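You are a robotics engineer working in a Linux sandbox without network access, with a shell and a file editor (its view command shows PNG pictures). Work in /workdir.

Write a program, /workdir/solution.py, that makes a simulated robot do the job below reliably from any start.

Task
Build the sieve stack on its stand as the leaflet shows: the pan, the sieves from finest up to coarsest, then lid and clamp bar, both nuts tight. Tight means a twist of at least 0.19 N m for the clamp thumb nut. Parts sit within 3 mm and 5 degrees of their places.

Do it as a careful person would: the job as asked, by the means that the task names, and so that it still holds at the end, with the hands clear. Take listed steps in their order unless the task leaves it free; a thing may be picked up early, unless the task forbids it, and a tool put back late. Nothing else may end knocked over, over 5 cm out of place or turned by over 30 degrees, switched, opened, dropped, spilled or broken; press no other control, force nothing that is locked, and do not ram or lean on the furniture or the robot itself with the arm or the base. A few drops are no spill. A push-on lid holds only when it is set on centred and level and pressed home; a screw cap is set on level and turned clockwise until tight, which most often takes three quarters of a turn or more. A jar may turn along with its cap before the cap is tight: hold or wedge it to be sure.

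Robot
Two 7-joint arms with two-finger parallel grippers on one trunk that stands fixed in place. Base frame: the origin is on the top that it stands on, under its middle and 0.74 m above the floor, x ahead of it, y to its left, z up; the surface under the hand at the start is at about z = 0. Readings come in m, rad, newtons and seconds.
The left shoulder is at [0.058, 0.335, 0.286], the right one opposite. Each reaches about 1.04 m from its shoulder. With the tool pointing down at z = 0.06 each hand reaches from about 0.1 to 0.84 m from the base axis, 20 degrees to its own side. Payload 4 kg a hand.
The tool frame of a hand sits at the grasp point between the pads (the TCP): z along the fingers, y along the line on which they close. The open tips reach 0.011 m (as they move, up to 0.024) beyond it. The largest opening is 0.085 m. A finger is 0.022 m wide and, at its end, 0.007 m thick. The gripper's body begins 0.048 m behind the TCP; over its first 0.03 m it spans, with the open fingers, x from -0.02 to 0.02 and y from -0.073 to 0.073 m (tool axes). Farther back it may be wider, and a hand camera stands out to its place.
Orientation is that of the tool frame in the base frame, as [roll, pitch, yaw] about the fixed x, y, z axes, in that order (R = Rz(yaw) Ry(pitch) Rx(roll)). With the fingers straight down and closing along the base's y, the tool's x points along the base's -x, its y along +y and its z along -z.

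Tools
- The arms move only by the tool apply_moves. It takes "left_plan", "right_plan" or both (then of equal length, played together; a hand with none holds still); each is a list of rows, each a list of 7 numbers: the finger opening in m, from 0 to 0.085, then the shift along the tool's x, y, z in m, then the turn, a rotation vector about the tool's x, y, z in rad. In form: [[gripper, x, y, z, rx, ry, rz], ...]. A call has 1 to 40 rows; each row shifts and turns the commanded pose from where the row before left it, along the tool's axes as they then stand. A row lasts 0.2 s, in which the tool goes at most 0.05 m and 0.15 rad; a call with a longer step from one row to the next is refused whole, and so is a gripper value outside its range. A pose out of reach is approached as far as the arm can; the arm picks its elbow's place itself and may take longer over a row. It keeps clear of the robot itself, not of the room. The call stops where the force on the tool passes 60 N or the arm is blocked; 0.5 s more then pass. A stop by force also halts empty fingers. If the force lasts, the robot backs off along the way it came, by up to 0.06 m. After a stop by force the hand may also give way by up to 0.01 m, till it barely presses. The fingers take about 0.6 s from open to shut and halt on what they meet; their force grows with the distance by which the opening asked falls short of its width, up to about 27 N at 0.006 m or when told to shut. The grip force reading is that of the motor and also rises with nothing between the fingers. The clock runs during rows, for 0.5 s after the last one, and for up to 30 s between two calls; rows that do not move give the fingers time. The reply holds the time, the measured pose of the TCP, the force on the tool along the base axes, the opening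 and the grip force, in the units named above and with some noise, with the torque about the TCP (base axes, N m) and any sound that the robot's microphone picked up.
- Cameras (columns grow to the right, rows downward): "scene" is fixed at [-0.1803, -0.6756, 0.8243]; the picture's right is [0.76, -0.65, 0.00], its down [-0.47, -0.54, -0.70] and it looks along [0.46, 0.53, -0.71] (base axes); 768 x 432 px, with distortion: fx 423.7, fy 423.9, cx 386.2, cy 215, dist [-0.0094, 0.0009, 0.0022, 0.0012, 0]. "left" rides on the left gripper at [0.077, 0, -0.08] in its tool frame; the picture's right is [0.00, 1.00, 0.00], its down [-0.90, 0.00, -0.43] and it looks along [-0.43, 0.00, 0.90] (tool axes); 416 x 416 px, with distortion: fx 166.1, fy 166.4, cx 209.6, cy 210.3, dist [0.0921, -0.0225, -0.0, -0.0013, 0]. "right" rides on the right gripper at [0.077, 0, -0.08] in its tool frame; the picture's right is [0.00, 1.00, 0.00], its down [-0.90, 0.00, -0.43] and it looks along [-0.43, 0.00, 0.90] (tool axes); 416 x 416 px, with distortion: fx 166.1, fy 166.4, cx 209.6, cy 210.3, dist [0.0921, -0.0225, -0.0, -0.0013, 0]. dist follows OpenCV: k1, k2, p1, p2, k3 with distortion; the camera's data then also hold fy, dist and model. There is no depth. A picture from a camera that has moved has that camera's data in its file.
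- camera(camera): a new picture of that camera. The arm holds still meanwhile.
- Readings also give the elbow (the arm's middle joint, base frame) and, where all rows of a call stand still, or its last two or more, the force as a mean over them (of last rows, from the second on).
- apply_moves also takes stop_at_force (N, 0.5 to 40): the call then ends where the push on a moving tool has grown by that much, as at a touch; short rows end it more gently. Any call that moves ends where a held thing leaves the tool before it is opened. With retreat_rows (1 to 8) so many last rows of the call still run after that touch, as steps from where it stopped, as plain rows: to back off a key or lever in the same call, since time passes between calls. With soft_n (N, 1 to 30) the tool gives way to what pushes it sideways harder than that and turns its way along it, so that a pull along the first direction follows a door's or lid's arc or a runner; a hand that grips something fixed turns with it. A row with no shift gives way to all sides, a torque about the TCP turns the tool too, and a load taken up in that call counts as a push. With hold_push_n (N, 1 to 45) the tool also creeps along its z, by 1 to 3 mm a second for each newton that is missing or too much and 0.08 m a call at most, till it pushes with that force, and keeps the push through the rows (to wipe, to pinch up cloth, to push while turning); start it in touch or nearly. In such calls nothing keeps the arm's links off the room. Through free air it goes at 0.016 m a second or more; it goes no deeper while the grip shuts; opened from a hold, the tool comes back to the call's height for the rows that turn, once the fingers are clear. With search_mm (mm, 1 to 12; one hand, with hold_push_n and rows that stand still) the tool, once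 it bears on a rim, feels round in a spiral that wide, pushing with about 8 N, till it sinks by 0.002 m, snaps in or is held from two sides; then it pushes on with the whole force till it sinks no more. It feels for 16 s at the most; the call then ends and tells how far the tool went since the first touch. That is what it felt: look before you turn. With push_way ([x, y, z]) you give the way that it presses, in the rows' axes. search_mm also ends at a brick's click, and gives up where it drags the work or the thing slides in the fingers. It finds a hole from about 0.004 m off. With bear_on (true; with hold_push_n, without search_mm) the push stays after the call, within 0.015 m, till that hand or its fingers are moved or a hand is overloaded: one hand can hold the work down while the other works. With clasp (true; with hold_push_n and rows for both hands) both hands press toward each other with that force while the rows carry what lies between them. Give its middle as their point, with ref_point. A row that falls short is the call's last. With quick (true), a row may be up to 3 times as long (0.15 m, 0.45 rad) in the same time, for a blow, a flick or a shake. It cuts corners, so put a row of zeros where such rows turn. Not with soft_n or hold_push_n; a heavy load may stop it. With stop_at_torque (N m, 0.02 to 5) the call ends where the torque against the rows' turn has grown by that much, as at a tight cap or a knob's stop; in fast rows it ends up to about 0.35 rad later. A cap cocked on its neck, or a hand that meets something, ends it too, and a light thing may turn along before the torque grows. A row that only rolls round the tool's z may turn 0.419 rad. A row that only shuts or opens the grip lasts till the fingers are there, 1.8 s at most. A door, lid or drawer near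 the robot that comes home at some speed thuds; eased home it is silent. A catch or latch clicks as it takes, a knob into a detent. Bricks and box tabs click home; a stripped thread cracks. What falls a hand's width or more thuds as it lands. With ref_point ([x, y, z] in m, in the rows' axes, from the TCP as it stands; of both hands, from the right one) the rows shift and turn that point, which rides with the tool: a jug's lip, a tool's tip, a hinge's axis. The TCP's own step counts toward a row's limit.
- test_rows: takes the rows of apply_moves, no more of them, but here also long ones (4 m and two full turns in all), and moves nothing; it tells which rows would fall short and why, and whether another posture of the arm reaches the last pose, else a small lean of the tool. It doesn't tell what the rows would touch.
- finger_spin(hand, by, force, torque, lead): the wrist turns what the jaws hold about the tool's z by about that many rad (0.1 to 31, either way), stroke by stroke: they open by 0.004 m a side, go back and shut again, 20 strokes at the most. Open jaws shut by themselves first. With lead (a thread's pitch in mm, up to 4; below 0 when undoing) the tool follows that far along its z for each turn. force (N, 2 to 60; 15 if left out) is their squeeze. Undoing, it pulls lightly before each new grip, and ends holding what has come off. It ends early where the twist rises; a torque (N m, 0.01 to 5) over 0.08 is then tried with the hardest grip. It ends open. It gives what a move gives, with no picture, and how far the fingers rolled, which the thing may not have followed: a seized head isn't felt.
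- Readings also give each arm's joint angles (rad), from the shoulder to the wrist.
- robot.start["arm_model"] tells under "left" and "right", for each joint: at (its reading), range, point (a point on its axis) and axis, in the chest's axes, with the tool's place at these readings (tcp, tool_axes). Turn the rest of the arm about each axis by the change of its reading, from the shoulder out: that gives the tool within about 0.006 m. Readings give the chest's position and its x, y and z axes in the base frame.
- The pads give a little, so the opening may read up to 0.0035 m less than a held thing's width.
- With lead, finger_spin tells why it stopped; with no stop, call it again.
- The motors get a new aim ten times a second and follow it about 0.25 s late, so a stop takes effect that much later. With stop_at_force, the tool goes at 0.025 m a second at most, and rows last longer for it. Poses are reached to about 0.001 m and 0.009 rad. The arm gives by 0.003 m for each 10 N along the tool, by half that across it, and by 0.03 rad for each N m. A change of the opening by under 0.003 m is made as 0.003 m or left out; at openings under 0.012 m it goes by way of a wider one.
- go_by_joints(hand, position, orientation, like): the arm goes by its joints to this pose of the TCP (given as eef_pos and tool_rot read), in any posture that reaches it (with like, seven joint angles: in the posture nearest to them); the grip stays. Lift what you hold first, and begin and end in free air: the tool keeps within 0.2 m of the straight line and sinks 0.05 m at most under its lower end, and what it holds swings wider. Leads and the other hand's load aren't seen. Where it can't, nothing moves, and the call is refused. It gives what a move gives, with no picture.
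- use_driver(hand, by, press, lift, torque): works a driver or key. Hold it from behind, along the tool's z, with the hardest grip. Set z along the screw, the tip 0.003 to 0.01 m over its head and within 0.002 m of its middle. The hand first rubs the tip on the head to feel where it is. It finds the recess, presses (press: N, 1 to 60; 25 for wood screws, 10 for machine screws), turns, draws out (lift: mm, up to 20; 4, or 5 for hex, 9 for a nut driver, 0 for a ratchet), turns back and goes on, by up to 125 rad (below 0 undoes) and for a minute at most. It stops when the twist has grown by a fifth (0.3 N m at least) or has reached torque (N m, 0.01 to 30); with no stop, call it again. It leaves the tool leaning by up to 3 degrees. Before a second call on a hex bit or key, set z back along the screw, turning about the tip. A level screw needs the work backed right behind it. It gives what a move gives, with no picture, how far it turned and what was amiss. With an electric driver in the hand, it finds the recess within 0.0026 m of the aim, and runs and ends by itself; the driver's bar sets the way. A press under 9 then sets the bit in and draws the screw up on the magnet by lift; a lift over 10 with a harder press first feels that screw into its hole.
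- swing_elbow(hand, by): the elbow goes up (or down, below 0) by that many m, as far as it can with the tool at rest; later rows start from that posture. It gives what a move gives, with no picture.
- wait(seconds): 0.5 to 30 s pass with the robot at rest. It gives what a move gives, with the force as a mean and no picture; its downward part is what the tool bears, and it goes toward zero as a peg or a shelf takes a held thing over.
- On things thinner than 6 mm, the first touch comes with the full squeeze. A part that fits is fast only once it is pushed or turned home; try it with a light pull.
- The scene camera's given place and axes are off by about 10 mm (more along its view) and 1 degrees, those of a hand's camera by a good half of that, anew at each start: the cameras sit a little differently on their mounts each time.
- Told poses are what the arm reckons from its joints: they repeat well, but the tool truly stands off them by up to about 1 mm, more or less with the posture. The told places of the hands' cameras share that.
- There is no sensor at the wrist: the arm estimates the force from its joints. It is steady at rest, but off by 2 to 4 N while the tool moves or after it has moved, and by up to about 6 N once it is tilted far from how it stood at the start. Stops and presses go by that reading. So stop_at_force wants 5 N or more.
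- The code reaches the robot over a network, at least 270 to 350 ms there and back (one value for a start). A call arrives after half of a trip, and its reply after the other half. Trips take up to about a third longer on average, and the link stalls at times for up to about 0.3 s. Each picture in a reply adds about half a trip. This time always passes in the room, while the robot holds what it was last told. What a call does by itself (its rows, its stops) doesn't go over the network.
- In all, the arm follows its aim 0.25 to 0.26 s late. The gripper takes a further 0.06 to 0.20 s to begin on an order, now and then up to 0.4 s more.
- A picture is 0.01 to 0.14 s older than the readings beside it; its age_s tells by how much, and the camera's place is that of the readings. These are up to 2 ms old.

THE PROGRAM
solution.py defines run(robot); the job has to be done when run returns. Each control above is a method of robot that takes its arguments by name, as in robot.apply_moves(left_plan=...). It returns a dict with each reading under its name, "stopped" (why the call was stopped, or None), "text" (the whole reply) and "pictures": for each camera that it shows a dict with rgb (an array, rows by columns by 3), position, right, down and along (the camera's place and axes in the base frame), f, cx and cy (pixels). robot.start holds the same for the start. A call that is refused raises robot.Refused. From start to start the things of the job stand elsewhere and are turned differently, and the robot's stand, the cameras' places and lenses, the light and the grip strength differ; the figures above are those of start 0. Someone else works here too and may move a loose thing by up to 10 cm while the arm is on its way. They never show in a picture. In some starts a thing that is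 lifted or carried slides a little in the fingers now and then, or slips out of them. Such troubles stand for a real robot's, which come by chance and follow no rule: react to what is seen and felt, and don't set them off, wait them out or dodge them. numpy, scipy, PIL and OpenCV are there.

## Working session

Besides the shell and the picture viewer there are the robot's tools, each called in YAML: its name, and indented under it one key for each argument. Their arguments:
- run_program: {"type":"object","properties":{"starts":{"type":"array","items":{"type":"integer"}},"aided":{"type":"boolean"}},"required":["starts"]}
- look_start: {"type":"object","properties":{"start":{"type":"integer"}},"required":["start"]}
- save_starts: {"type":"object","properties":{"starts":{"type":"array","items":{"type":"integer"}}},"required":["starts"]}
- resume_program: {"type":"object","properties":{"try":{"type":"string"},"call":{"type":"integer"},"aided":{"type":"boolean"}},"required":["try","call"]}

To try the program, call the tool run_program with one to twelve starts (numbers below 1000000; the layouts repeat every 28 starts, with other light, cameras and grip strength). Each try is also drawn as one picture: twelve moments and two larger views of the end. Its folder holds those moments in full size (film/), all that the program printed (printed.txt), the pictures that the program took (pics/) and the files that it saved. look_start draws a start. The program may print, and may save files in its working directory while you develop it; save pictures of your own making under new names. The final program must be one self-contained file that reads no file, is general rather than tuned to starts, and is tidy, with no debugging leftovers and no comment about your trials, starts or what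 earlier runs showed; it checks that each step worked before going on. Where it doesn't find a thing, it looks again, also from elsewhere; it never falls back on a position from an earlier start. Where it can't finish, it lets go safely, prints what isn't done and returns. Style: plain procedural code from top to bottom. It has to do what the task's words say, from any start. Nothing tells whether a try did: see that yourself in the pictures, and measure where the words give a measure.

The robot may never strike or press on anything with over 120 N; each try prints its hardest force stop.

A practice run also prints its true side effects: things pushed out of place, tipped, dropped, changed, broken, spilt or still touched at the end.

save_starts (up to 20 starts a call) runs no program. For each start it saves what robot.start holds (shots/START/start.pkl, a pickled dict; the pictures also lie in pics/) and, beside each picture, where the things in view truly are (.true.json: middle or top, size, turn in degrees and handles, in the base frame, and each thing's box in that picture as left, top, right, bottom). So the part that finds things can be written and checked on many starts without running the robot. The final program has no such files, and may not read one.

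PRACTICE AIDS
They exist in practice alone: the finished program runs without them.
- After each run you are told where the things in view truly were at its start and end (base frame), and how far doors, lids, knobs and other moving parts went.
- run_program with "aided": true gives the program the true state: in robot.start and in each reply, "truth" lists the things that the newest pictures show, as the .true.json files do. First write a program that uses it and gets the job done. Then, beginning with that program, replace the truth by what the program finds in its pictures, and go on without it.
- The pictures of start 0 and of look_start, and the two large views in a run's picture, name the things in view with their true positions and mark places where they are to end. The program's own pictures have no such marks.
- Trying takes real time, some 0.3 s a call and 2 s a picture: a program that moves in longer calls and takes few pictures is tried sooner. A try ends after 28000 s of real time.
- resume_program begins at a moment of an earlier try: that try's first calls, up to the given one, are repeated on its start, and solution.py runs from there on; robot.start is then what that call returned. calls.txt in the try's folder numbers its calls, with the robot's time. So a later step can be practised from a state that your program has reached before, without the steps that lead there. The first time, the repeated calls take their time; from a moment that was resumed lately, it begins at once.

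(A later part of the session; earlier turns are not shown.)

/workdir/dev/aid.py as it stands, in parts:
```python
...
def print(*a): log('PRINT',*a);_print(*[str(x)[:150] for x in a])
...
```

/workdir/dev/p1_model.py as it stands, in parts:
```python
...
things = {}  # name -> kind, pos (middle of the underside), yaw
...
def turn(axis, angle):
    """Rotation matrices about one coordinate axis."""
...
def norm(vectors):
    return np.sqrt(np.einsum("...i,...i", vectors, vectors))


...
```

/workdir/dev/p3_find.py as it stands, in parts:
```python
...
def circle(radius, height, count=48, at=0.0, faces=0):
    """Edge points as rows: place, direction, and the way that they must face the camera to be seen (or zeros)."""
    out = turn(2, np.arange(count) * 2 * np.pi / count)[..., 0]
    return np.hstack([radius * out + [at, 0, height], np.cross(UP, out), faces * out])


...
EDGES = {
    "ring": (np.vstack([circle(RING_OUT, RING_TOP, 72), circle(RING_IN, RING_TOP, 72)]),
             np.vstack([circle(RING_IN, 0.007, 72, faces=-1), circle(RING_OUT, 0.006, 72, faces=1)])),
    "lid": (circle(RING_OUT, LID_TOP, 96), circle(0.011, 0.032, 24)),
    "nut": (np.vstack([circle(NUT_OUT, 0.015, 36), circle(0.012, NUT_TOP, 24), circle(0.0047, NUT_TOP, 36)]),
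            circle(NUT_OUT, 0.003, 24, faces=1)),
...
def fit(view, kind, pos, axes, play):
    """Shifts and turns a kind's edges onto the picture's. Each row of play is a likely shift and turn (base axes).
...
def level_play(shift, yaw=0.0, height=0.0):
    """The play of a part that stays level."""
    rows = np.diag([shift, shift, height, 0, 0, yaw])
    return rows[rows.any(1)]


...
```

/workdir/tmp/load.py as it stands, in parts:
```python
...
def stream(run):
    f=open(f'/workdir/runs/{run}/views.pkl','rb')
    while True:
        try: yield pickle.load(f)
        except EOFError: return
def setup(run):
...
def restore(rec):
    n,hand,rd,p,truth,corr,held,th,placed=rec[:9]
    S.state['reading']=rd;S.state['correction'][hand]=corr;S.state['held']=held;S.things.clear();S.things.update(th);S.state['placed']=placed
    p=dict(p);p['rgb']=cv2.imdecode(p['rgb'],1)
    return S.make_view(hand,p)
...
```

```bash
cd /workdir; sed -n 300,580p dev/p5_task.py; cat dev/aid.py; cat tmp/load.py
```

```text
        raise RuntimeError(f"the {name} doesn't sit right")
    thing["pos"] = np.r_[pos[:2], seat[2]]


# ------------------------------------------------------------------ building the stack

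# Where to try next, in steps from the aim, when a part doesn't go in.
SEARCH = np.vstack([np.zeros(3), np.zeros(3), circle(1, 0, 6)[:, :3], circle(1.8, 0, 8)[:, :3]])


def centre_and_let_go(way):
    """Slides the held, nested part to the stand's axis within its play and leaves it there."""
    name = state["held"]["name"]
    line_up(way, np.r_[seat_of(name)[:2], held_place()[2] + 0.0005])
    let_go()
    check_seat(way["hand"], name, seat_of(name))


def seat_round(name, way):
    """Nests the held pan, sieve or lid on top of the stack."""
    hand = way["hand"]
    top, shift = find_top(way)
    if shift > 0.002:
        measure_stand(way)
    seat = seat_of(name)
    aim = seat + (top["pos"] - seat) * [0.6, 0.6, 0]
    carry(way)
    check_grip(take_picture(hand))
    move(hand, *level_pose(way, aim + way["top"] * UP))
    if lower(way, aim + 0.013 * UP, 0.01, 10):
        raise RuntimeError(f"the {name} met something on its way down")
    for offset in SEARCH:
        line_up(way, aim + 0.0015 * offset + 0.013 * UP)
        if touch_down(way, aim + 0.0015 * offset - 0.008 * UP) < seat[2] + 0.0025:
            return centre_and_let_go(way)
        rise(hand, 0.008)
    raise RuntimeError(f"the {name} doesn't go in")


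def centre_lid(way):
    """Sees to it that the lid's knob stands midway between the rods, where the bar's hole will come."""
    for last in (False, False, True):
        measure_stand(way)
        if last or norm(things["lid"]["pos"] - seat_of("lid")) < 0.0008:
            return
        grip = min(placings("lid"), key=lambda one: 9 * (one["hand"] != way["hand"]) + one["cost"]
                   + abs(wrap(one["yaw"] - way["yaw"])))
        state["placed"].remove("lid")
        take_hold("lid", grip)
        centre_and_let_go(grip)
        state["placed"].append("lid")
        withdraw()


def thread_on(way, aim, step, depth):
    """Lowers the held part over the rods' tips by depth at least, feeling about in steps where it sits up on them."""
    hand, above = way["hand"], (ROD_TOP + 0.005) * UP
    carry(way)
    check_grip(take_picture(hand))
    move(hand, *level_pose(way, aim + above))
    for offset in SEARCH:
        line_up(way, aim + step * offset + above)
        lower(way, aim + step * offset + (ROD_TOP - depth - 0.002) * UP)
        check_grip(take_picture(hand))
        if held_place()[2] < ROD_TOP - depth:
            return
        move(hand, *level_pose(way, held_place() * [1, 1, 0] + above), step=0.005)
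    raise RuntimeError(f"the {state['held']['name']} doesn't go over the rods")


def seat_bar(way):
    """Threads the held bar on both rods and the knob, and lays it on the lid."""
    seat = seat_of("bar")
    way = dict(way, yaw=way["yaw"] + wrap(things["stand"]["yaw"] - way["yaw"], np.pi))
    thread_on(way, (seat + things["lid"]["pos"]) * [0.5, 0.5, 0], 0.0008, 0.012)
    if touch_down(way, np.r_[held_place()[:2], seat[2] - 0.008], 9) > seat[2] + 0.003:
        raise RuntimeError("the bar sticks on the rods")
    let_go()
    check_seat(way["hand"], "bar", seat)


def seat_nut(name, way):
    """Sets the held nut on its rod, down to the start of the thread."""
    bar, _ = find_top(way)
    holes = [(bar["pos"] + turn(2, bar["yaw"]) @ [side * ROD_SPAN, 0, 0]) * [1, 1, 0] for side in (1, -1)]
    hole = nearest(holes, seat_of(name), [1, 1, 0])
    tip = find_rod(way, hole, 0.0005)
    rod = hole if tip is None else tip
    thread_on(way, rod, 0.001, 0.005)
    if touch_down(way, np.r_[held_place()[:2], THREAD_TOP - 0.008]) > THREAD_TOP + 0.004:
        raise RuntimeError(f"the {name} sticks on its rod")
    let_go()
    check_seat(way["hand"], name, rod + THREAD_TOP * UP)


def install(name):
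    """One go at bringing a part from where it lies to its seat."""
    for _ in range(2):
        picks, puts = pickings(name), placings(name)
        pairs = pair_up(picks, puts)
        if pairs:
            break
        hand_over(name, picks, puts)
    else:
        raise RuntimeError(f"no way to bring the {name} to the stand")
    pick, put = pairs[0]
    if name not in NUTS and not on_stand(things[name]["pos"]):
        (centre_lid if name == "bar" else measure_stand)(put)
    pick_up(name, pick)
    if name == "bar":
        seat_bar(put)
    elif name in NUTS:
        seat_nut(name, put)
    else:
        seat_round(name, put)
    state["placed"].append(name)
    withdraw()


def lies_on_stack(name):
    """Looks from close up whether a lost part lies on the stack, and notes its place if so."""
    things.pop(name, None)
    kind, seat, yaw = kind_of(name), seat_of(name), things["stand"]["yaw"]
    for way in placings(name)[:1]:
        come_over(way, kind)
        move(way["hand"], *grip_pose(kind, seat + 0.045 * UP, way["yaw"], way["hold"], way["lean"]), stop_at_force=8)
        pos, _, match, _ = fit(take_picture(way["hand"]), kind, seat, turn(2, yaw), ON_ROD if kind == "nut" else ASKEW)
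        withdraw()
        if match > 0.62 and pos[2] > seat[2] - 0.005:
            things[name] = dict(kind=kind, pos=pos, yaw=yaw)
    return name in things


def free_hands(kind):
    """After a mishap: puts down what is still held, and lifts the hand clear."""
    held = state["held"]
    if held and reading(held["hand"], "gripper_width") < 0.4 * held["width"]:
        state.update(held=None, low=held["hand"])
    if state["low"] and not state["held"]:
        set_fingers(state["low"], OPENING[kind])
    withdraw()
    if state["held"]:
        put_back()


def recover(name, try_stack):
    """After a mishap: frees the hands and finds the part again."""
    around = held_place() if state["held"] else things.get(name, things["stand"])["pos"]
    free_hands(kind_of(name))
    around = things[name]["pos"] if name in things else around
    if not (try_stack and on_stand(around) and lies_on_stack(name)):
        find_again(name, around)


def stack_up():
    """Seats the parts in the leaflet's order, trying each again after a mishap."""
    mishaps = 0
    while len(state["placed"]) < len(ORDER):
        name = ORDER[len(state["placed"])]
        try:
            if mishaps:
                recover(name, try_stack=mishaps % 3 != 0)
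            install(name)
            mishaps = 0
        except RuntimeError as trouble:
            mishaps += 1
            if mishaps > 9:
                raise
            print(f"{trouble}; trying again")


# ------------------------------------------------------------------ clamping

def over_nut(name):
    """Measures a nut that sits on its rod, and brings an open hand upright over it. Returns that way."""
    nut = things[name]
    ways = [way for way in best_ways(name, nut["pos"], ALL_ROUND, 0.045, state["placed"] + ["rods"])
            if way["lean"] == 0 and abs(way["joints"][6]) < 0.6]
    if not ways:
        raise RuntimeError(f"no way to turn the {name}")
    posture_of = {hand: reading(hand, "joint angles") for hand in HANDS}
    way = min(ways, key=lambda one: one["cost"] + norm((one["joints"] - posture_of[one["hand"]]) * JOINT_COST))
    pos, _, match, _ = fit(look_down_on(way, nut["pos"], 0.295), "nut", nut["pos"], np.eye(3), level_play(0.002))
    if match < 0.45 or norm(pos - nut["pos"]) > 0.006:
        search_stand(look_down_on(way, things["stand"]["pos"], 0.33))
    nut["pos"] = pos
    come_over(way, "nut")
    return way


def turn_nut(name, angle, torque, squeeze, lowest):
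    """One go at turning a nut down, following its height. Returns whether the twist rose to torque."""
    nut, way = things[name], over_nut(name)
    hand, grip = way["hand"], grip_pose("nut", nut["pos"] + 0.0015 * UP, way["yaw"], 0, 0)
    if move(hand, *grip, step=0.01, stop_at_force=10):
        raise RuntimeError(f"the fingers met something over the {name}")
    take_picture(hand)
    move(hand, *grip)
    stop = command("finger_spin", hand=hand, by=angle, torque=torque, force=squeeze, lead=1000 * THREAD_PITCH)
    nut["pos"][2] = max(nut["pos"][2] - THREAD_PITCH * state["reading"]["fingers rolled"] / (2 * np.pi), lowest)
    seen, _, match, _ = fit(take_picture(hand), "nut", nut["pos"], np.eye(3), level_play(0.0003, height=0.003))
    if match > 0.5 and seen[2] > nut["pos"][2] + 0.003:  # the nut hasn't followed the fingers
        nut["pos"][2] = seen[2]
    withdraw()
    return "torque" in (stop or "")


def screw_down(name, tighten):
    """Runs a nut down to the bar and, with tighten, on till the twist shows that it is tight."""
    nut, torque = things[name], TWIST
    snug = seat_of("bar")[2] + BAR_TOP - 0.0015
    for _ in range(12):
        to_go = 2 * np.pi * (nut["pos"][2] - snug) / THREAD_PITCH
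        if not tighten and to_go < 1:
            return
        try:
            free_hands("nut")
            angle = float(np.clip(to_go + 6 * tighten, 4 * tighten, 12))
            rose = turn_nut(name, angle, torque, 15 if to_go > 4 else 40, snug - 0.001)
        except RuntimeError as trouble:
            print(f"{trouble}; trying again")
            continue
        if rose and nut["pos"][2] < snug + 0.004:
            return
        if to_go < 1:  # the fingers slip on the nut
            torque = max(torque - 0.04, LEAST_TWIST)
    raise RuntimeError(f"the {name} doesn't get tight")


def clamp():
    """Runs one nut down first, so that the other can't lever the bar up, then tightens them by turns."""
    first, second = NUTS
    screw_down(first, tighten=False)
    for name in (second, first, second, first):
        screw_down(name, tighten=True)


# ------------------------------------------------------------------ the job

def begin(robot):
    """Starts with nothing known but the room that the arms themselves take up."""
    things.clear()
    state.update(robot=robot, reading=robot.start, held=None, low=None, placed=[], pictured={}, table_tone={},
                 edges={}, mount={}, mounts={hand: [] for hand in HANDS},
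                 opening={hand: 0.085 for hand in HANDS}, correction={hand: np.zeros(6) for hand in HANDS})
    for layer, kind in (("bare", bool), ("footprint", bool), ("looks", int)):
        state[layer] = np.zeros(GRID.shape[:2], kind)
    for hand in HANDS:
        centres, radii = arm_spheres(hand, posture(hand), hand_spheres(0.085))
        for centre, radius in zip([SHOULDER[hand], *centres], [0.06, *radii]):
            state["footprint"] |= norm(GRID - centre[:2].astype(np.float32)) < radius


def get_bearings():
    """Maps the table, calibrates both hand cameras, and goes over the pictures again with them."""
    views = survey()
    for hand in HANDS:
        calibrate(hand)
    state["bare"][:] = False
    for view in views:
        add_to_map(view)
    identify([one for view in views for one in sightings(view)])
    update_map()


def run(robot):
    """Does the job, or as much of it as can be done, and ends with both hands empty and clear."""
    begin(robot)
    try:
        get_bearings()
        stack_up()
        clamp()
        print("The stack is built and both nuts are tight.")
    except Exception as trouble:
        print(f"Stopped: {trouble}. Not done: {', '.join(ORDER[len(state['placed']):] + ['tightening the nuts'])}.")
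    try:
        free_hands(kind_of(ORDER[min(len(state["placed"]), len(ORDER) - 1)]))
        for hand in HANDS:
            park(hand)
    except Exception as trouble:
        print(f"The arms stay where they are: {trouble}.")


# ---- development wrapper
import pickle,time,sys,traceback,zlib
np.set_printoptions(precision=4,suppress=True,linewidth=170)
LOGF=open('log.txt','w',buffering=1)
def log(*a):
    __builtins__['print'](f"{state['reading']['t']:7.1f} #{NC[0]}",*a,file=LOGF) if isinstance(__builtins__,dict) else __builtins__.print(f"{state['reading']['t']:7.1f} #{NC[0]}",*a,file=LOGF)
_print=print
def print(*a): log('PRINT',*a);_print(*[str(x)[:150] for x in a])
KNOWN=('hardest press','stops so far','t:','left_','right_','chest','left joints','right joints')
NC=[0];NP=[0];TR=[None]
_command=command
def command(control,**a):
    s=_command(control,**a);r=state['reading'];NC[0]+=1
    tx=[l for l in r['text'].split('\n') if not l.startswith(KNOWN) and l!=s]
    if control=='finger_spin': log('   spin',a,{k:v for k,v in r.items() if not k.startswith(('left','right','chest','text','truth','pictures'))},reading(a['hand'],'eef_pos'),reading(a['hand'],'moment'))
    if s and 'as much as was asked' in s and not tx: log('   touch')
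    elif s or tx: log('   ',control,'STOP',s,tx)
    return s
VF=open('views.pkl','wb')
def take_picture(hand):
    r=state['robot'].camera(camera=hand);NC[0]+=1;NP[0]+=1;TR[0]=r.get('truth')
    p=dict(r['pictures'][hand]);p['rgb']=cv2.imencode('.png',p['rgb'])[1]
    pickle.dump((NC[0],hand,{k:v for k,v in state['reading'].items() if k not in('pictures','arm_model','truth','text')},p,r.get('truth'),state['correction'][hand],state['held'],things,state['placed']),VF);VF.flush()
    return make_view(hand,r['pictures'][hand])
def true_near(kind,c):
    key={'ring':('sieve','pan'),'rod':('stand',)}.get(kind,(kind,))
    T=[t for t in TR[0] or [] if t['name'].split()[-1] in key]
    return min(T,key=lambda t:norm(np.array(t['centre'])-c)) if T else None
_fit=fit
def fit(view,kind,pos,axes,play):
    o=_fit(view,kind,pos,axes,play);who=sys._getframe(1).f_code.co_name
    if who not in('sightings','<genexpr>','<listcomp>','mount_from','search_stand','follow_grip'):
        c=o[0]+o[1][:,2]*{'ring':.0135,'lid':.016,'nut':.008,'bar':.006}.get(kind,.117);t=true_near(kind,c);e=''
        if t:
            tc=np.array(t['centre'])
            if kind=='rod':
                u=turn(2,np.radians(t['yaw']))[:,0]*ROD_SPAN;tc=min(tc+u,tc-u,key=lambda p:norm(p-c))
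            e=f"err {((c-tc)*1000).round(1)} tilt {t['tilt']}"
        R=view['tool'][1] if who=='fit_in_hand' else np.eye(3)
        log(f"   fit {who} {kind} d {((o[0]-pos)@R*1000).round(1)} r {(Rotation.from_matrix(o[1]@axes.T).as_rotvec()@R).round(3)} m {o[2]:.2f} seen {o[3]:.2f} {e}")
    return o
def _wrap(name,show):
    f=globals()[name]
    def g(*a,**k):
        t0=time.process_time()
        try: o=f(*a,**k)
        except RuntimeError as e: log(name,'RAISED',e);raise
        log(name,show(o,*a,**k),f"cpu {time.process_time()-t0:.1f}");return o
    globals()[name]=g
def _things(*a):
    T=state['robot'].start.get('truth') or [];TR[0]=T;out=[]
    for n,th in things.items():
        t=true_near(th['kind'],th['pos']);out.append(f"{n} {th['pos'][:2].round(3)}"+(f" e{1000*norm(np.array(t['centre'][:2])-th['pos'][:2]):.0f}" if t else ''))
    return '; '.join(out)
def _map(*a):
    im=np.dstack([state['bare']*120+(state['to_table']<0)*60,np.minimum(state['looks'],3)*60,(state['to_tall']<0)*255]).astype(np.uint8)
    cv2.imwrite('map.png',im[::-1]);pickle.dump(({k:(v.astype(np.float16) if k.startswith('to_') else v) for k,v in state.items() if k not in('robot','reading','looks')},things),open('map.pkl','wb'));return _things()
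_wrap('survey',lambda o:f"{len(o)} views");_wrap('get_bearings',_map)
_wrap('mount_from',lambda o,v,m:f"{o:.2f} {state['correction'][v[0]['hand']]}")
_wrap('pick_up',lambda o,n,w:f"{n} {w['hand']} hold {w['hold']} lean {w['lean']} w {state['held']['width']} off {state['held']['offset']} q {w['joints'].round(2)}")
_wrap('lower',lambda o,w,p,*a,**k:f"{o} at {held_place()} - aim {((held_place()-p)*1000).round(1)} F {reading(w['hand'],'ft_force')}")
_wrap('line_up',lambda o,w,p:f"{((held_place()-p)*1000).round(2)} {Rotation.from_matrix(tool_pose(w['hand'])[1]@level_pose(w,p)[1].T).as_rotvec().round(4)} F {reading(w['hand'],'ft_force')}")
_cg=follow_grip
def follow_grip(v):
    h=state['held'];a,b=h['offset'],h['axes'];pos,R=v['tool'];m0=match_at(v,h['kind'],pos+R@a,R@b)[0];o=_cg(v)
    c=pos+R@(h['offset']+h['axes'][:,2]*{'ring':.013,'lid':.016,'nut':.008,'bar':.006}[h['kind']]);t=true_near(h['kind'],c)
    e=f"err {((c-t['centre'])*1000).round(1)} tilt {t['tilt']}" if t else ''
    if h['offset'] is not a: log('SLID',h['name'],((h['offset']-a)*1000).round(1),Rotation.from_matrix(h['axes']@b.T).as_rotvec().round(3),f"m {m0:.2f} {match_at(v,h['kind'],pos+R@h['offset'],R@h['axes'])[0]:.2f}",e)
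    else: log(f'   grip m {m0:.2f}',e)
    return o
_wrap('install',lambda o,n:f"DONE {n}");_wrap('hand_over',lambda o,n,*a:f"{n} {things[n]['pos']}");_wrap('find_again',lambda o,n,a:f"{n} {things[n]['pos']}")
_wrap('measure_stand',lambda o,w:f"{w['hand']} {things['stand']['pos']} {things['stand']['yaw']:.4f}");_wrap('lies_on_stack',lambda o,n:f'{n} {o}');_wrap('search_stand',lambda *a:'');_wrap('grow_route',lambda o,*a:len(o));_wrap('put_back',lambda o:'');_wrap('centre_lid',lambda o,w:f"{((things['lid']['pos']-seat_of('lid'))*1000).round(2)}")
_wrap('screw_down',lambda o,n,tighten:f"{n} {o} {things[n]['pos']}")
_run=run
def run(robot):
    pickle.dump({k:v for k,v in robot.start.items()},open('start.pkl','wb'))
    try: _run(robot)
    except Exception: log(traceback.format_exc());raise
def _tb(name):
    f=globals()[name]
    def g(*a,**k):
        try: return f(*a,**k)
        except RuntimeError: raise
        except Exception: log(traceback.format_exc());raise
    globals()[name]=g
for _n in('get_bearings','stack_up','clamp','free_hands'): _tb(_n)
import sys,pickle,cv2,numpy as np,importlib.util
sys.path.insert(0,'/workdir/tmp')
import clean as S
np.set_printoptions(precision=4,suppress=True,linewidth=170)
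def stream(run):
    f=open(f'/workdir/runs/{run}/views.pkl','rb')
    while True:
        try: yield pickle.load(f)
        except EOFError: return
def setup(run):
    st=pickle.load(open(f'/workdir/runs/{run}/start.pkl','rb'))
    class R: start=st; Refused=Exception
    S.begin(R)
    for h in S.HANDS: S.table_pixels(S.make_view(h,st['pictures'][h]))
    try:
        s,th=pickle.load(open(f'/workdir/runs/{run}/map.pkl','rb'))
        S.state.update({k:(v.astype(np.float32) if k.startswith('to_') else v) for k,v in s.items()});S.things.update(th)
    except FileNotFoundError: pass
    return st
def restore(rec):
    n,hand,rd,p,truth,corr,held,th,placed=rec[:9]
    S.state['reading']=rd;S.state['correction'][hand]=corr;S.state['held']=held;S.things.clear();S.things.update(th);S.state['placed']=placed
    p=dict(p);p['rgb']=cv2.imdecode(p['rgb'],1)
    return S.make_view(hand,p)
def overlay(view,items,path,scale=3,crop=None):
    im=cv2.resize(view['rgb'][...,::-1].clip(0,255).astype(np.uint8),None,fx=scale,fy=scale,interpolation=cv2.INTER_CUBIC)
    for (kind,pos,axes),col in zip(items,[(0,0,255),(0,255,0),(255,0,0),(0,255,255)]*5):
        for x,y in (S.project(view,pos+S.EDGES[kind][0][:,:3]@axes.T)+.5)*scale-.5: cv2.circle(im,(int(round(x)),int(round(y))),1,col,-1)
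    if crop: im=im[crop[1]*scale:crop[3]*scale,crop[0]*scale:crop[2]*scale]
    if path: cv2.imwrite(path,im)
    return im
```

```bash
cd /workdir/tmp; cat c5.py; cat c6.py; grep -n "" ../runs/018_start31/log.txt | sed -n '/#62[0-9] /,/#660 /p' | cut -c1-220 | head -60; ls ../runs | tail -30; df -h /workdir | tail -1
```

```text
from load import *
run=sys.argv[1];name=sys.argv[2];calls=[int(a) for a in sys.argv[3:]]
setup(run);ims=[]
for rec in stream(run):
    if rec[0] in calls:
        v=restore(rec);h=S.state['held'];pos,R=v['tool']
        p=pos+R@h['offset'] if h else S.things[name]['pos'] if name in S.things else np.array([.2178,.4007,0])
        x,y=S.project(v,p[None]+[0,0,.008])[0].astype(int)
        im=cv2.copyMakeBorder(v['rgb'][...,::-1].astype(np.uint8),40,40,40,40,0)[y:y+80,x:x+80]
        im=cv2.resize(im,None,fx=5,fy=5,interpolation=cv2.INTER_CUBIC);cv2.putText(im,str(rec[0]),(5,20),0,.6,(0,0,255),2);ims.append(im)
while len(ims)%4: ims.append(ims[0]*0)
cv2.imwrite('o.png',np.vstack([np.hstack(ims[i:i+4]) for i in range(0,len(ims),4)]))
from load import *
run='018_start31';setup(run)
rs=np.arange(.003,.0145,.00025);zs=np.arange(-.002,.019,.0005);acc={0:[],1:[]}
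for rec in stream(run):
    if rec[0]<585 or rec[0]>890: continue
    v=restore(rec);h=S.state['held'];pos,R=v['tool']
    if h and h['kind']=='nut': p=pos+R@h['offset']
    elif 'second nut' in S.things and rec[0]>615 and S.norm(S.things['second nut']['pos']-pos)<.07: p=S.things['second nut']['pos']
    else: continue
    if len(acc[int(rec[0]>625)])>40 or (h and rec[0] not in(623,638,671,731,787,858) and rec[0]>625): continue
    # centre on the hole at the top
    S.EDGES['hole']=(S.circle(.0045,.016,36),np.zeros((0,9)))
    p,_,m,_=S.fit(v,'hole',p*[1,1,0]+[0,0,p[2] if h else 0],np.eye(3),S.level_play(.001))
    M=np.zeros((len(zs),len(rs)))
    for i,z in enumerate(zs):
        for j,r in enumerate(rs):
            _,px,an,seen=S.edges_in_view(v,S.circle(r,z,48),p,np.eye(3));M[i,j]=S.edge_score(v,0,px,an,seen)[0]
    acc[int(rec[0]>625)].append(M)
ims=[]
for k in acc:
    M=np.mean(acc[k],0);print(k,len(acc[k]),[(round(rs[j]*1e3,2),round(zs[i]*1e3,1),round(M[i,j],2)) for i,j in S.peaks(M.astype(np.float32),.3*M.max(),5)])
329: 1073.7 #623    fit take_hold nut d [-1.1  0.6  0. ] r [0. 0. 0.] m 0.81 seen 0.74 err [-0.6  0.7 -0. ] tilt 0
330: 1073.7 #623    grip m 0.81 err [-0.6  0.7 -0. ] tilt 0
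331: 1076.0 #624     apply_moves STOP stopped in row 3 (right hand): the held thing left the tool; the commanded pose is now the measured one []
332: 1076.0 #624 pick_up RAISED the second nut slipped out of the fingers
333: 1076.0 #624 install RAISED the second nut slipped out of the fingers
334: 1076.0 #624 PRINT the second nut slipped out of the fingers; trying again
335: 1087.3 #629 find_again second nut [0.2178 0.4007 0.    ] cpu 0.5
336: 1092.1 #632    fit track nut d [ 0.8 -0.4  0. ] r [0. 0. 0.] m 0.91 seen 1.00 
337: 1095.4 #634    fit track nut d [-0.   0.1  0. ] r [0. 0. 0.] m 0.85 seen 1.00 
338: 1101.0 #638    fit take_hold nut d [-0.  0.  0.] r [0. 0. 0.] m 0.56 seen 0.75 err [-0.5  0.4  0. ] tilt 180
339: 1101.0 #638    grip m 0.56 err [-0.5  0.4  0. ] tilt 180
340: 1103.2 #639 pick_up second nut right hold 0 lean 0.2 w 0.0264 off [-0.0028 -0.      0.0293] q [ 1.32  1.14 -0.    0.62 -0.11  1.21  0.55] cpu 0.2
341: 1109.9 #643    fit find_top bar d [0.  0.3 0. ] r [0.    0.    0.002] m 0.79 seen 0.80 err [0.5 0.7 1. ] tilt 0
342: 1112.1 #645    fit find_rod rod d [-1.8 -0.4  0. ] r [0. 0. 0.] m 0.83 seen 1.00 err [-0.6  0.2  0. ] tilt 0
343: 1114.3 #647    grip m 0.49 err [ 0.8  0.9 -0. ] tilt 180
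344: 1116.0 #649    grip m 0.44 err [ 0.1  0.5 -0.5] tilt 180
345: 1116.0 #649 line_up RAISED the second nut doesn't show where it should in the fingers
346: 1116.0 #649 install RAISED the second nut doesn't show where it should in the fingers
347: 1116.0 #649 PRINT the second nut doesn't show where it should in the fingers; trying again
348: 1128.3 #654    grip m 0.64 err [ 0.   0.3 -0.3] tilt 180
349: 1131.3 #655 lower False at [ 0.3804 -0.1994  0.0299] - aim [ 0.4  0.6 -0.1] F [-3.5  1.2  1.7] cpu 0.0
350: 1134.8 #656    touch
351: 1134.8 #656 lower True at [ 0.3799 -0.2004 -0.0001] - aim [-0.1 -0.4  7.9] F [-2.2 -0.2  1.1] cpu 0.0
352: 1137.7 #658 put_back  cpu 0.2
353: 1142.4 #661 find_again second nut [ 0.3803 -0.1988  0.    ] cpu 0.5
354: 1155.1 #665    fit track nut d [ 0.8 -2.1  0. ] r [0. 0. 0.] m 0.94 seen 1.00 
355: 1158.4 #667    fit track nut d [ 0.3 -0.3  0. ] r [0. 0. 0.] m 0.80 seen 1.00 
356: 1164.0 #671    fit take_hold nut d [-1.1  1.9  0. ] r [0. 0. 0.] m 0.67 seen 0.73 err [0.7 1.  0. ] tilt 180
357: 1164.0 #671    grip m 0.67 err [0.7 1.  0. ] tilt 180
358: 1166.0 #672 pick_up second nut right hold 0 lean 0.0 w 0.0268 off [-0.0021  0.      0.0277] q [ 0.39  0.42 -0.    2.13  0.    0.58 -1.44] cpu 0.2
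359: 1172.7 #675    fit find_top bar d [ 0.  -0.1  0. ] r [ 0.     0.    -0.001] m 0.66 seen 0.97 err [0.5 0.6 1. ] tilt 0
360: 1175.1 #677    fit find_rod rod d [-1.8 -0.5  0. ] r [0. 0. 0.] m 0.79 seen 1.00 err [-0.7  0.1  0. ] tilt 0
361: 1177.5 #679    grip m 0.49 err [-0.6  0.4 -0.5] tilt 179
362: 1179.2 #681    grip m 0.45 err [-0.6  0.4  0.2] tilt 180
363: 1179.2 #681 line_up [-0.17 -0.29  0.21] [ 0.0021 -0.0002  0.0036] F [-2.7  2.1 -0.3] cpu 0.1
364: 1181.9 #682    touch
365: 1181.9 #682 lower True at [ 0.3921 -0.1057  0.2337] - aim [-0.4 -0.4  6.7] F [-3.1  1.4  1.8] cpu 0.0
366: 1181.9 #683    grip m 0.48 err [-0.3 -0.7 -0. ] tilt 180
367: 1183.7 #685    grip m 0.48 err [-0.5  0.3  0. ] tilt 180
368: 1183.7 #685 line_up [-0.05 -0.37  0.02] [ 0.0016 -0.0003  0.0039] F [-2.4  0.6 -0.2] cpu 0.1
369: 1186.4 #686    touch
370: 1186.4 #686 lower True at [ 0.3921 -0.1059  0.2337] - aim [-0.4 -0.6  6.7] F [-2.6  0.5  1.1] cpu 0.0
371: 1186.4 #687    grip m 0.47 err [-0.4  0.2 -0.3] tilt 179
372: 1188.3 #689    grip m 0.47 err [-0.5  0.3 -0.1] tilt 179
373: 1190.1 #691    grip m 0.46 err [-0.6 -0.  -0.1] tilt 179
374: 1190.1 #691 line_up [-0.13  0.31 -0.11] [ 0.0021 -0.0007 -0.0049] F [-1.8  0.3  0.5] cpu 0.2
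375: 1192.7 #692    touch
376: 1192.7 #692 lower True at [ 0.3937 -0.1056  0.2337] - aim [ 0.2 -0.3  6.7] F [-2.3 -0.5  2.3] cpu 0.0
377: 1192.7 #693    grip m 0.48 err [-1.1 -0.5 -0.3] tilt 179
378: 1194.6 #695    grip m 0.47 err [-1.  -0.6 -0.4] tilt 179
379: 1196.4 #697    grip m 0.45 err [-0.6 -0.3 -1. ] tilt 179
380: 1198.0 #699    grip m 0.47 err [-0.6  0.  -0.8] tilt 179
381: 1199.7 #701    grip m 0.47 err [-0.3 -0.5 -0.2] tilt 179
382: 1199.7 #701 line_up [-0.36 -0.05 -0.2 ] [ 0.003  -0.0014  0.0007] F [-0.9  1.1  0.2] cpu 0.4
383: 1202.3 #702    touch
384: 1202.3 #702 lower True at [ 0.3927 -0.1039  0.2338] - aim [-0.4  0.5  6.8] F [-1.2  0.2  1.8] cpu 0.0
385: 1202.3 #703    grip m 0.47 err [-0.8  0.2 -0.2] tilt 179
386: 1204.2 #705    grip m 0.47 err [ 0.   0.  -0.4] tilt 179
387: 1205.9 #707    grip m 0.47 err [-0.8  0.3 -0.5] tilt 179
388: 1205.9 #707 line_up [ 0.22 -0.2   0.5 ] [ 0.0032 -0.0013  0.0004] F [-1.7  0.7 -0.5] cpu 0.2
015_start0
015_start1
015_start11
015_start19
015_start5
015_start7
016_start0
016_start11
016_start13
016_start18
016_start22
016_start26
016_start7
016_start9
017_start10
017_start11
017_start13
017_start15
017_start16
017_start24
017_start25
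017_start27
018_start30
018_start31
018_start32
018_start34
018_start36
018_start40
018_start42
018_start45
/dev/vda        252G  7.3G   74G   9% /
```

```bash
cd /workdir/tmp; python - <<'E'
from load import *
run='018_start31';setup(run)
print([ (r[0], r[6]['name'] if r[6] else None) for r in stream(run) if 590<r[0]<675])
E
python c5.py 018_start31 "second nut" 617 619 623 629 632 634 638 647 661 665 667 671
```

```text
[(591, None), (595, 'first nut'), (597, 'first nut'), (599, 'first nut'), (601, 'first nut'), (603, 'first nut'), (605, 'first nut'), (607, 'first nut'), (609, 'first nut'), (611, 'first nut'), (613, None), (617, None), (619, None), (623, None), (629, None), (632, None), (634, None), (638, None), (643, 'second nut'), (645, 'second nut'), (647, 'second nut'), (649, 'second nut'), (654, 'second nut'), (661, None), (665, None), (667, None), (671, None)]
```

View /workdir/tmp/o.png

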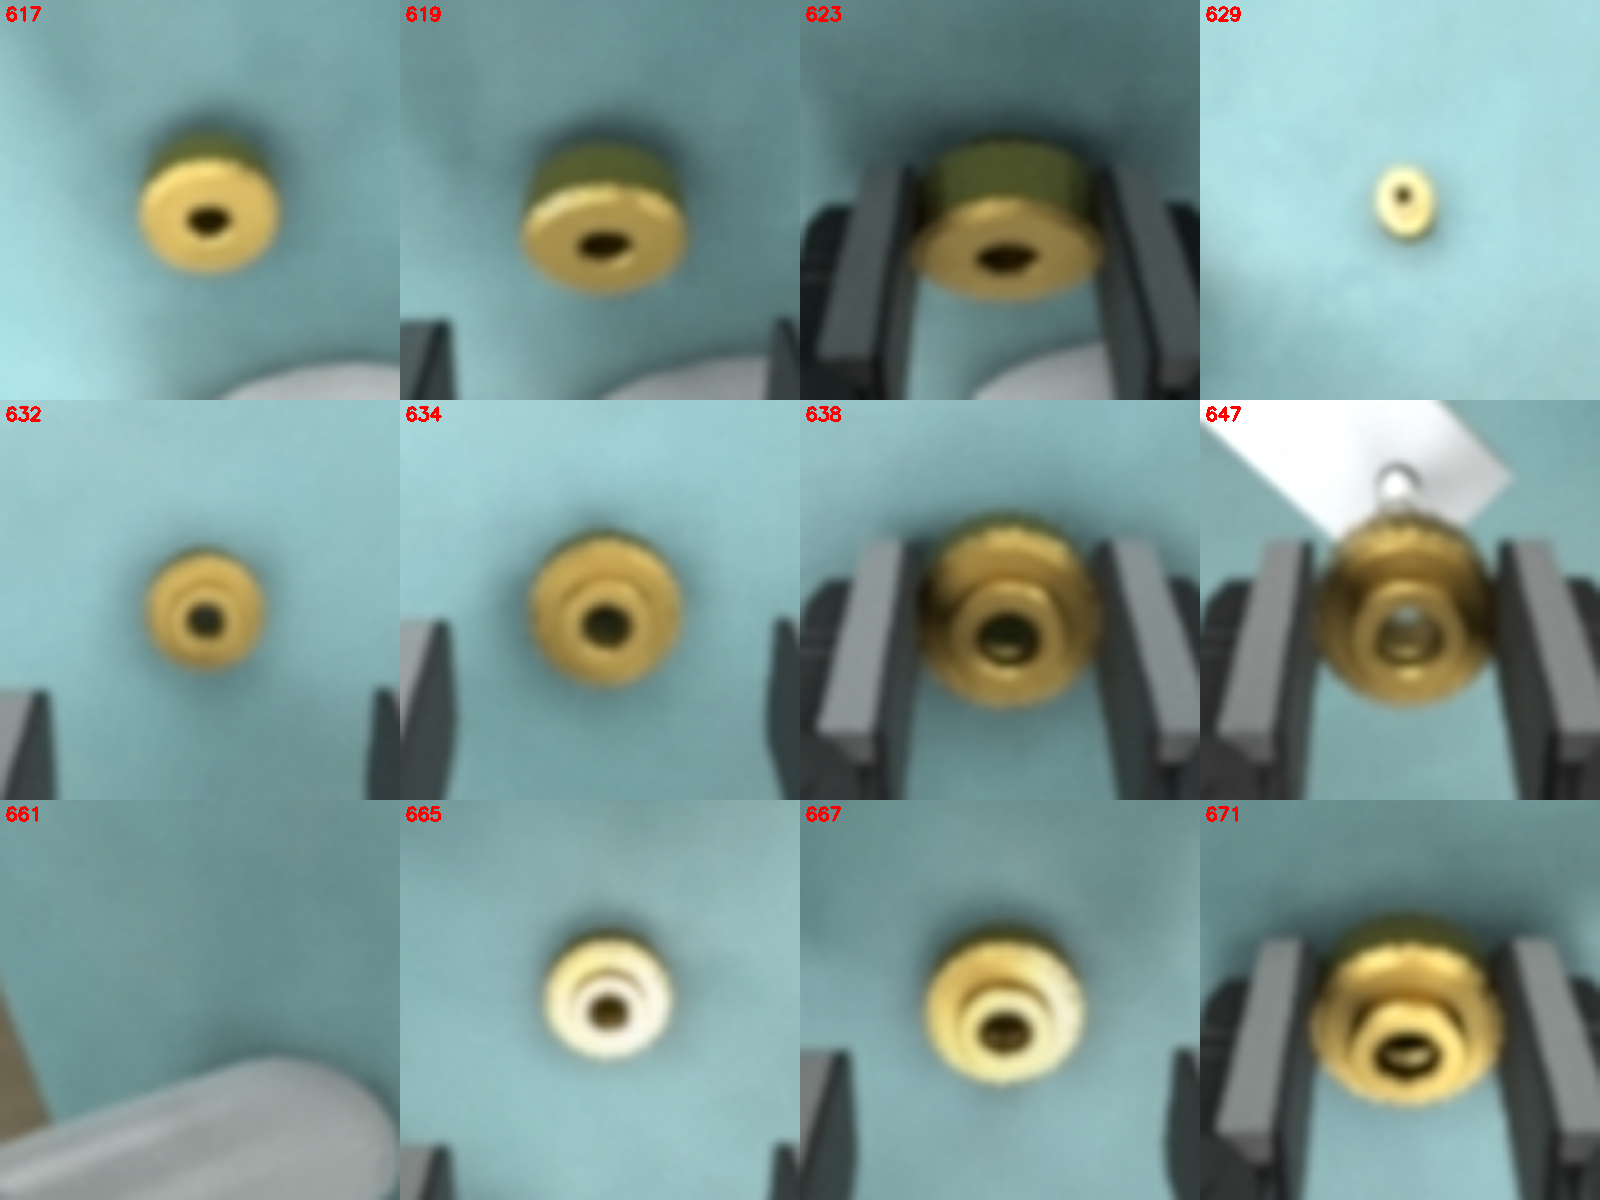

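```bash
cd /workdir/tmp; cat > d1.py <<'E'
from load import *
def circ(r,z,n,out=0,up=0):
    c=S.circle(r,z,n,faces=out);c[:,8]=up;return c
S.EDGES['fallen']=(np.vstack([circ(.013,.0045,36,0,1),circ(.013,.0045,36,1),circ(.013,-.0045,36,0,-1),circ(.013,-.0045,36,1),circ(.0045,.0055,24,0,1),circ(.007,-.0105,24,0,-1),circ(.0043,-.0105,24,0,-1)]),np.zeros((0,9)))
RESTS=[(0,.0105),(.87,.0125),(np.pi/2,.013),(np.pi,.0055)]
def lies(v,p):
    out=[]
    for tilt,h in RESTS:
        lying=np.sin(tilt)>.1
        r=max((S.fit(v,'fallen',np.r_[p[:2],h],S.turn(2,y)@S.turn(1,tilt),S.level_play(.005,.3*lying)) for y in np.arange(8 if lying else 1)*np.pi/4),key=lambda r:r[2])
        out.append(r)
    return out
if __name__=='__main__':
  for run in sys.argv[1:]:
    setup(run)
    for rec in stream(run):
        if rec[6] or len(rec[8])<11: continue
        pos=np.array(rec[2][rec[1]+'_eef_pos'])
        for n in S.NUTS:
            if n in rec[7] and rec[7][n]['pos'][2]<.01 and S.norm(rec[7][n]['pos']-pos)<.12 and pos[2]>.045:
                v=restore(rec);o=lies(v,S.things[n]['pos'])
                print(run,rec[0],n,f"z {pos[2]:.3f}",np.round([r[2] for r in o],2), np.argmax([r[2] for r in o]))
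E
time python d1.py 018_start31 018_start30 018_start32 018_start34 017_start11 017_start13
```

```text
018_start31 585 first nut z 0.099 [0.93 0.86 0.63 0.74] 0
018_start31 587 first nut z 0.057 [0.89 0.62 0.71 0.62] 0
018_start31 617 second nut z 0.099 [0.92 0.7  0.68 0.68] 0
018_start31 619 second nut z 0.057 [0.88 0.58 0.51 0.6 ] 0
018_start31 632 second nut z 0.099 [0.92 0.73 0.33 0.84] 0
018_start31 634 second nut z 0.057 [0.9  0.64 0.37 0.86] 0
018_start31 665 second nut z 0.098 [0.93 0.75 0.46 0.86] 0
018_start31 667 second nut z 0.055 [0.83 0.63 0.56 0.84] 3
018_start31 725 second nut z 0.097 [0.94 0.76 0.47 0.86] 0
018_start31 727 second nut z 0.056 [0.84 0.64 0.6  0.85] 3
018_start31 781 second nut z 0.097 [0.93 0.75 0.48 0.87] 0
018_start31 783 second nut z 0.056 [0.83 0.61 0.56 0.85] 3
018_start31 852 second nut z 0.097 [0.94 0.77 0.44 0.82] 0
018_start31 854 second nut z 0.055 [0.82 0.65 0.58 0.85] 3
018_start31 894 second nut z 0.099 [0.78 0.66 0.57 0.91] 3
018_start31 896 second nut z 0.057 [0.67 0.59 0.49 0.83] 3
018_start31 909 second nut z 0.099 [0.77 0.66 0.57 0.9 ] 3
018_start31 911 second nut z 0.057 [0.69 0.62 0.5  0.85] 3
018_start31 924 second nut z 0.099 [0.86 0.67 0.59 0.86] 0
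018_start31 926 second nut z 0.057 [0.78 0.64 0.51 0.91] 3
018_start31 963 second nut z 0.099 [0.76 0.63 0.57 0.88] 3
018_start31 965 second nut z 0.058 [0.69 0.58 0.51 0.84] 3
018_start30 577 first nut z 0.097 [0.91 0.84 0.51 0.7 ] 0
018_start30 577 second nut z 0.097 [0.92 0.76 0.34 0.72] 0
018_start30 579 first nut z 0.055 [0.89 0.74 0.5  0.57] 0
018_start30 579 second nut z 0.055 [0.9  0.74 0.34 0.61] 0
018_start30 605 second nut z 0.097 [0.92 0.82 0.35 0.74] 0
018_start30 607 second nut z 0.056 [0.91 0.79 0.56 0.69] 0
018_start32 521 first nut z 0.099 [0.91 0.71 0.58 0.63] 0
018_start32 523 first nut z 0.057 [0.87 0.58 0.65 0.5 ] 0
018_start32 548 second nut z 0.097 [0.92 0.81 0.46 0.69] 0
018_start32 550 second nut z 0.056 [0.89 0.67 0.56 0.62] 0
018_start34 599 first nut z 0.098 [0.92 0.83 0.42 0.76] 0
018_start34 601 first nut z 0.055 [0.91 0.71 0.53 0.67] 0
018_start34 629 second nut z 0.097 [0.94 0.87 0.44 0.77] 0
018_start34 631 second nut z 0.056 [0.93 0.77 0.58 0.7 ] 0
018_start34 680 second nut z 0.098 [0.92 0.85 0.41 0.76] 0
018_start34 682 second nut z 0.055 [0.88 0.75 0.54 0.61] 0
017_start11 568 first nut z 0.097 [0.93 0.87 0.47 0.73] 0
017_start11 570 first nut z 0.056 [0.93 0.73 0.56 0.65] 0
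017_start11 570 second nut z 0.056 [0.92 0.59 0.51 0.54] 0
017_start11 609 second nut z 0.099 [0.93 0.81 0.6  0.71] 0
017_start11 611 second nut z 0.058 [0.9  0.58 0.69 0.6 ] 0
017_start13 529 first nut z 0.099 [0.89 0.66 0.69 0.67] 0
017_start13 531 first nut z 0.059 [0.89 0.56 0.63 0.6 ] 0
017_start13 547 first nut z 0.100 [0.91 0.69 0.67 0.69] 0
017_start13 549 first nut z 0.058 [0.89 0.57 0.64 0.59] 0
017_start13 624 second nut z 0.100 [0.87 0.65 0.67 0.59] 0
017_start13 626 second nut z 0.058 [0.87 0.5  0.51 0.59] 0
real	0m13.185s
user	0m17.957s
sys	0m1.144s
```

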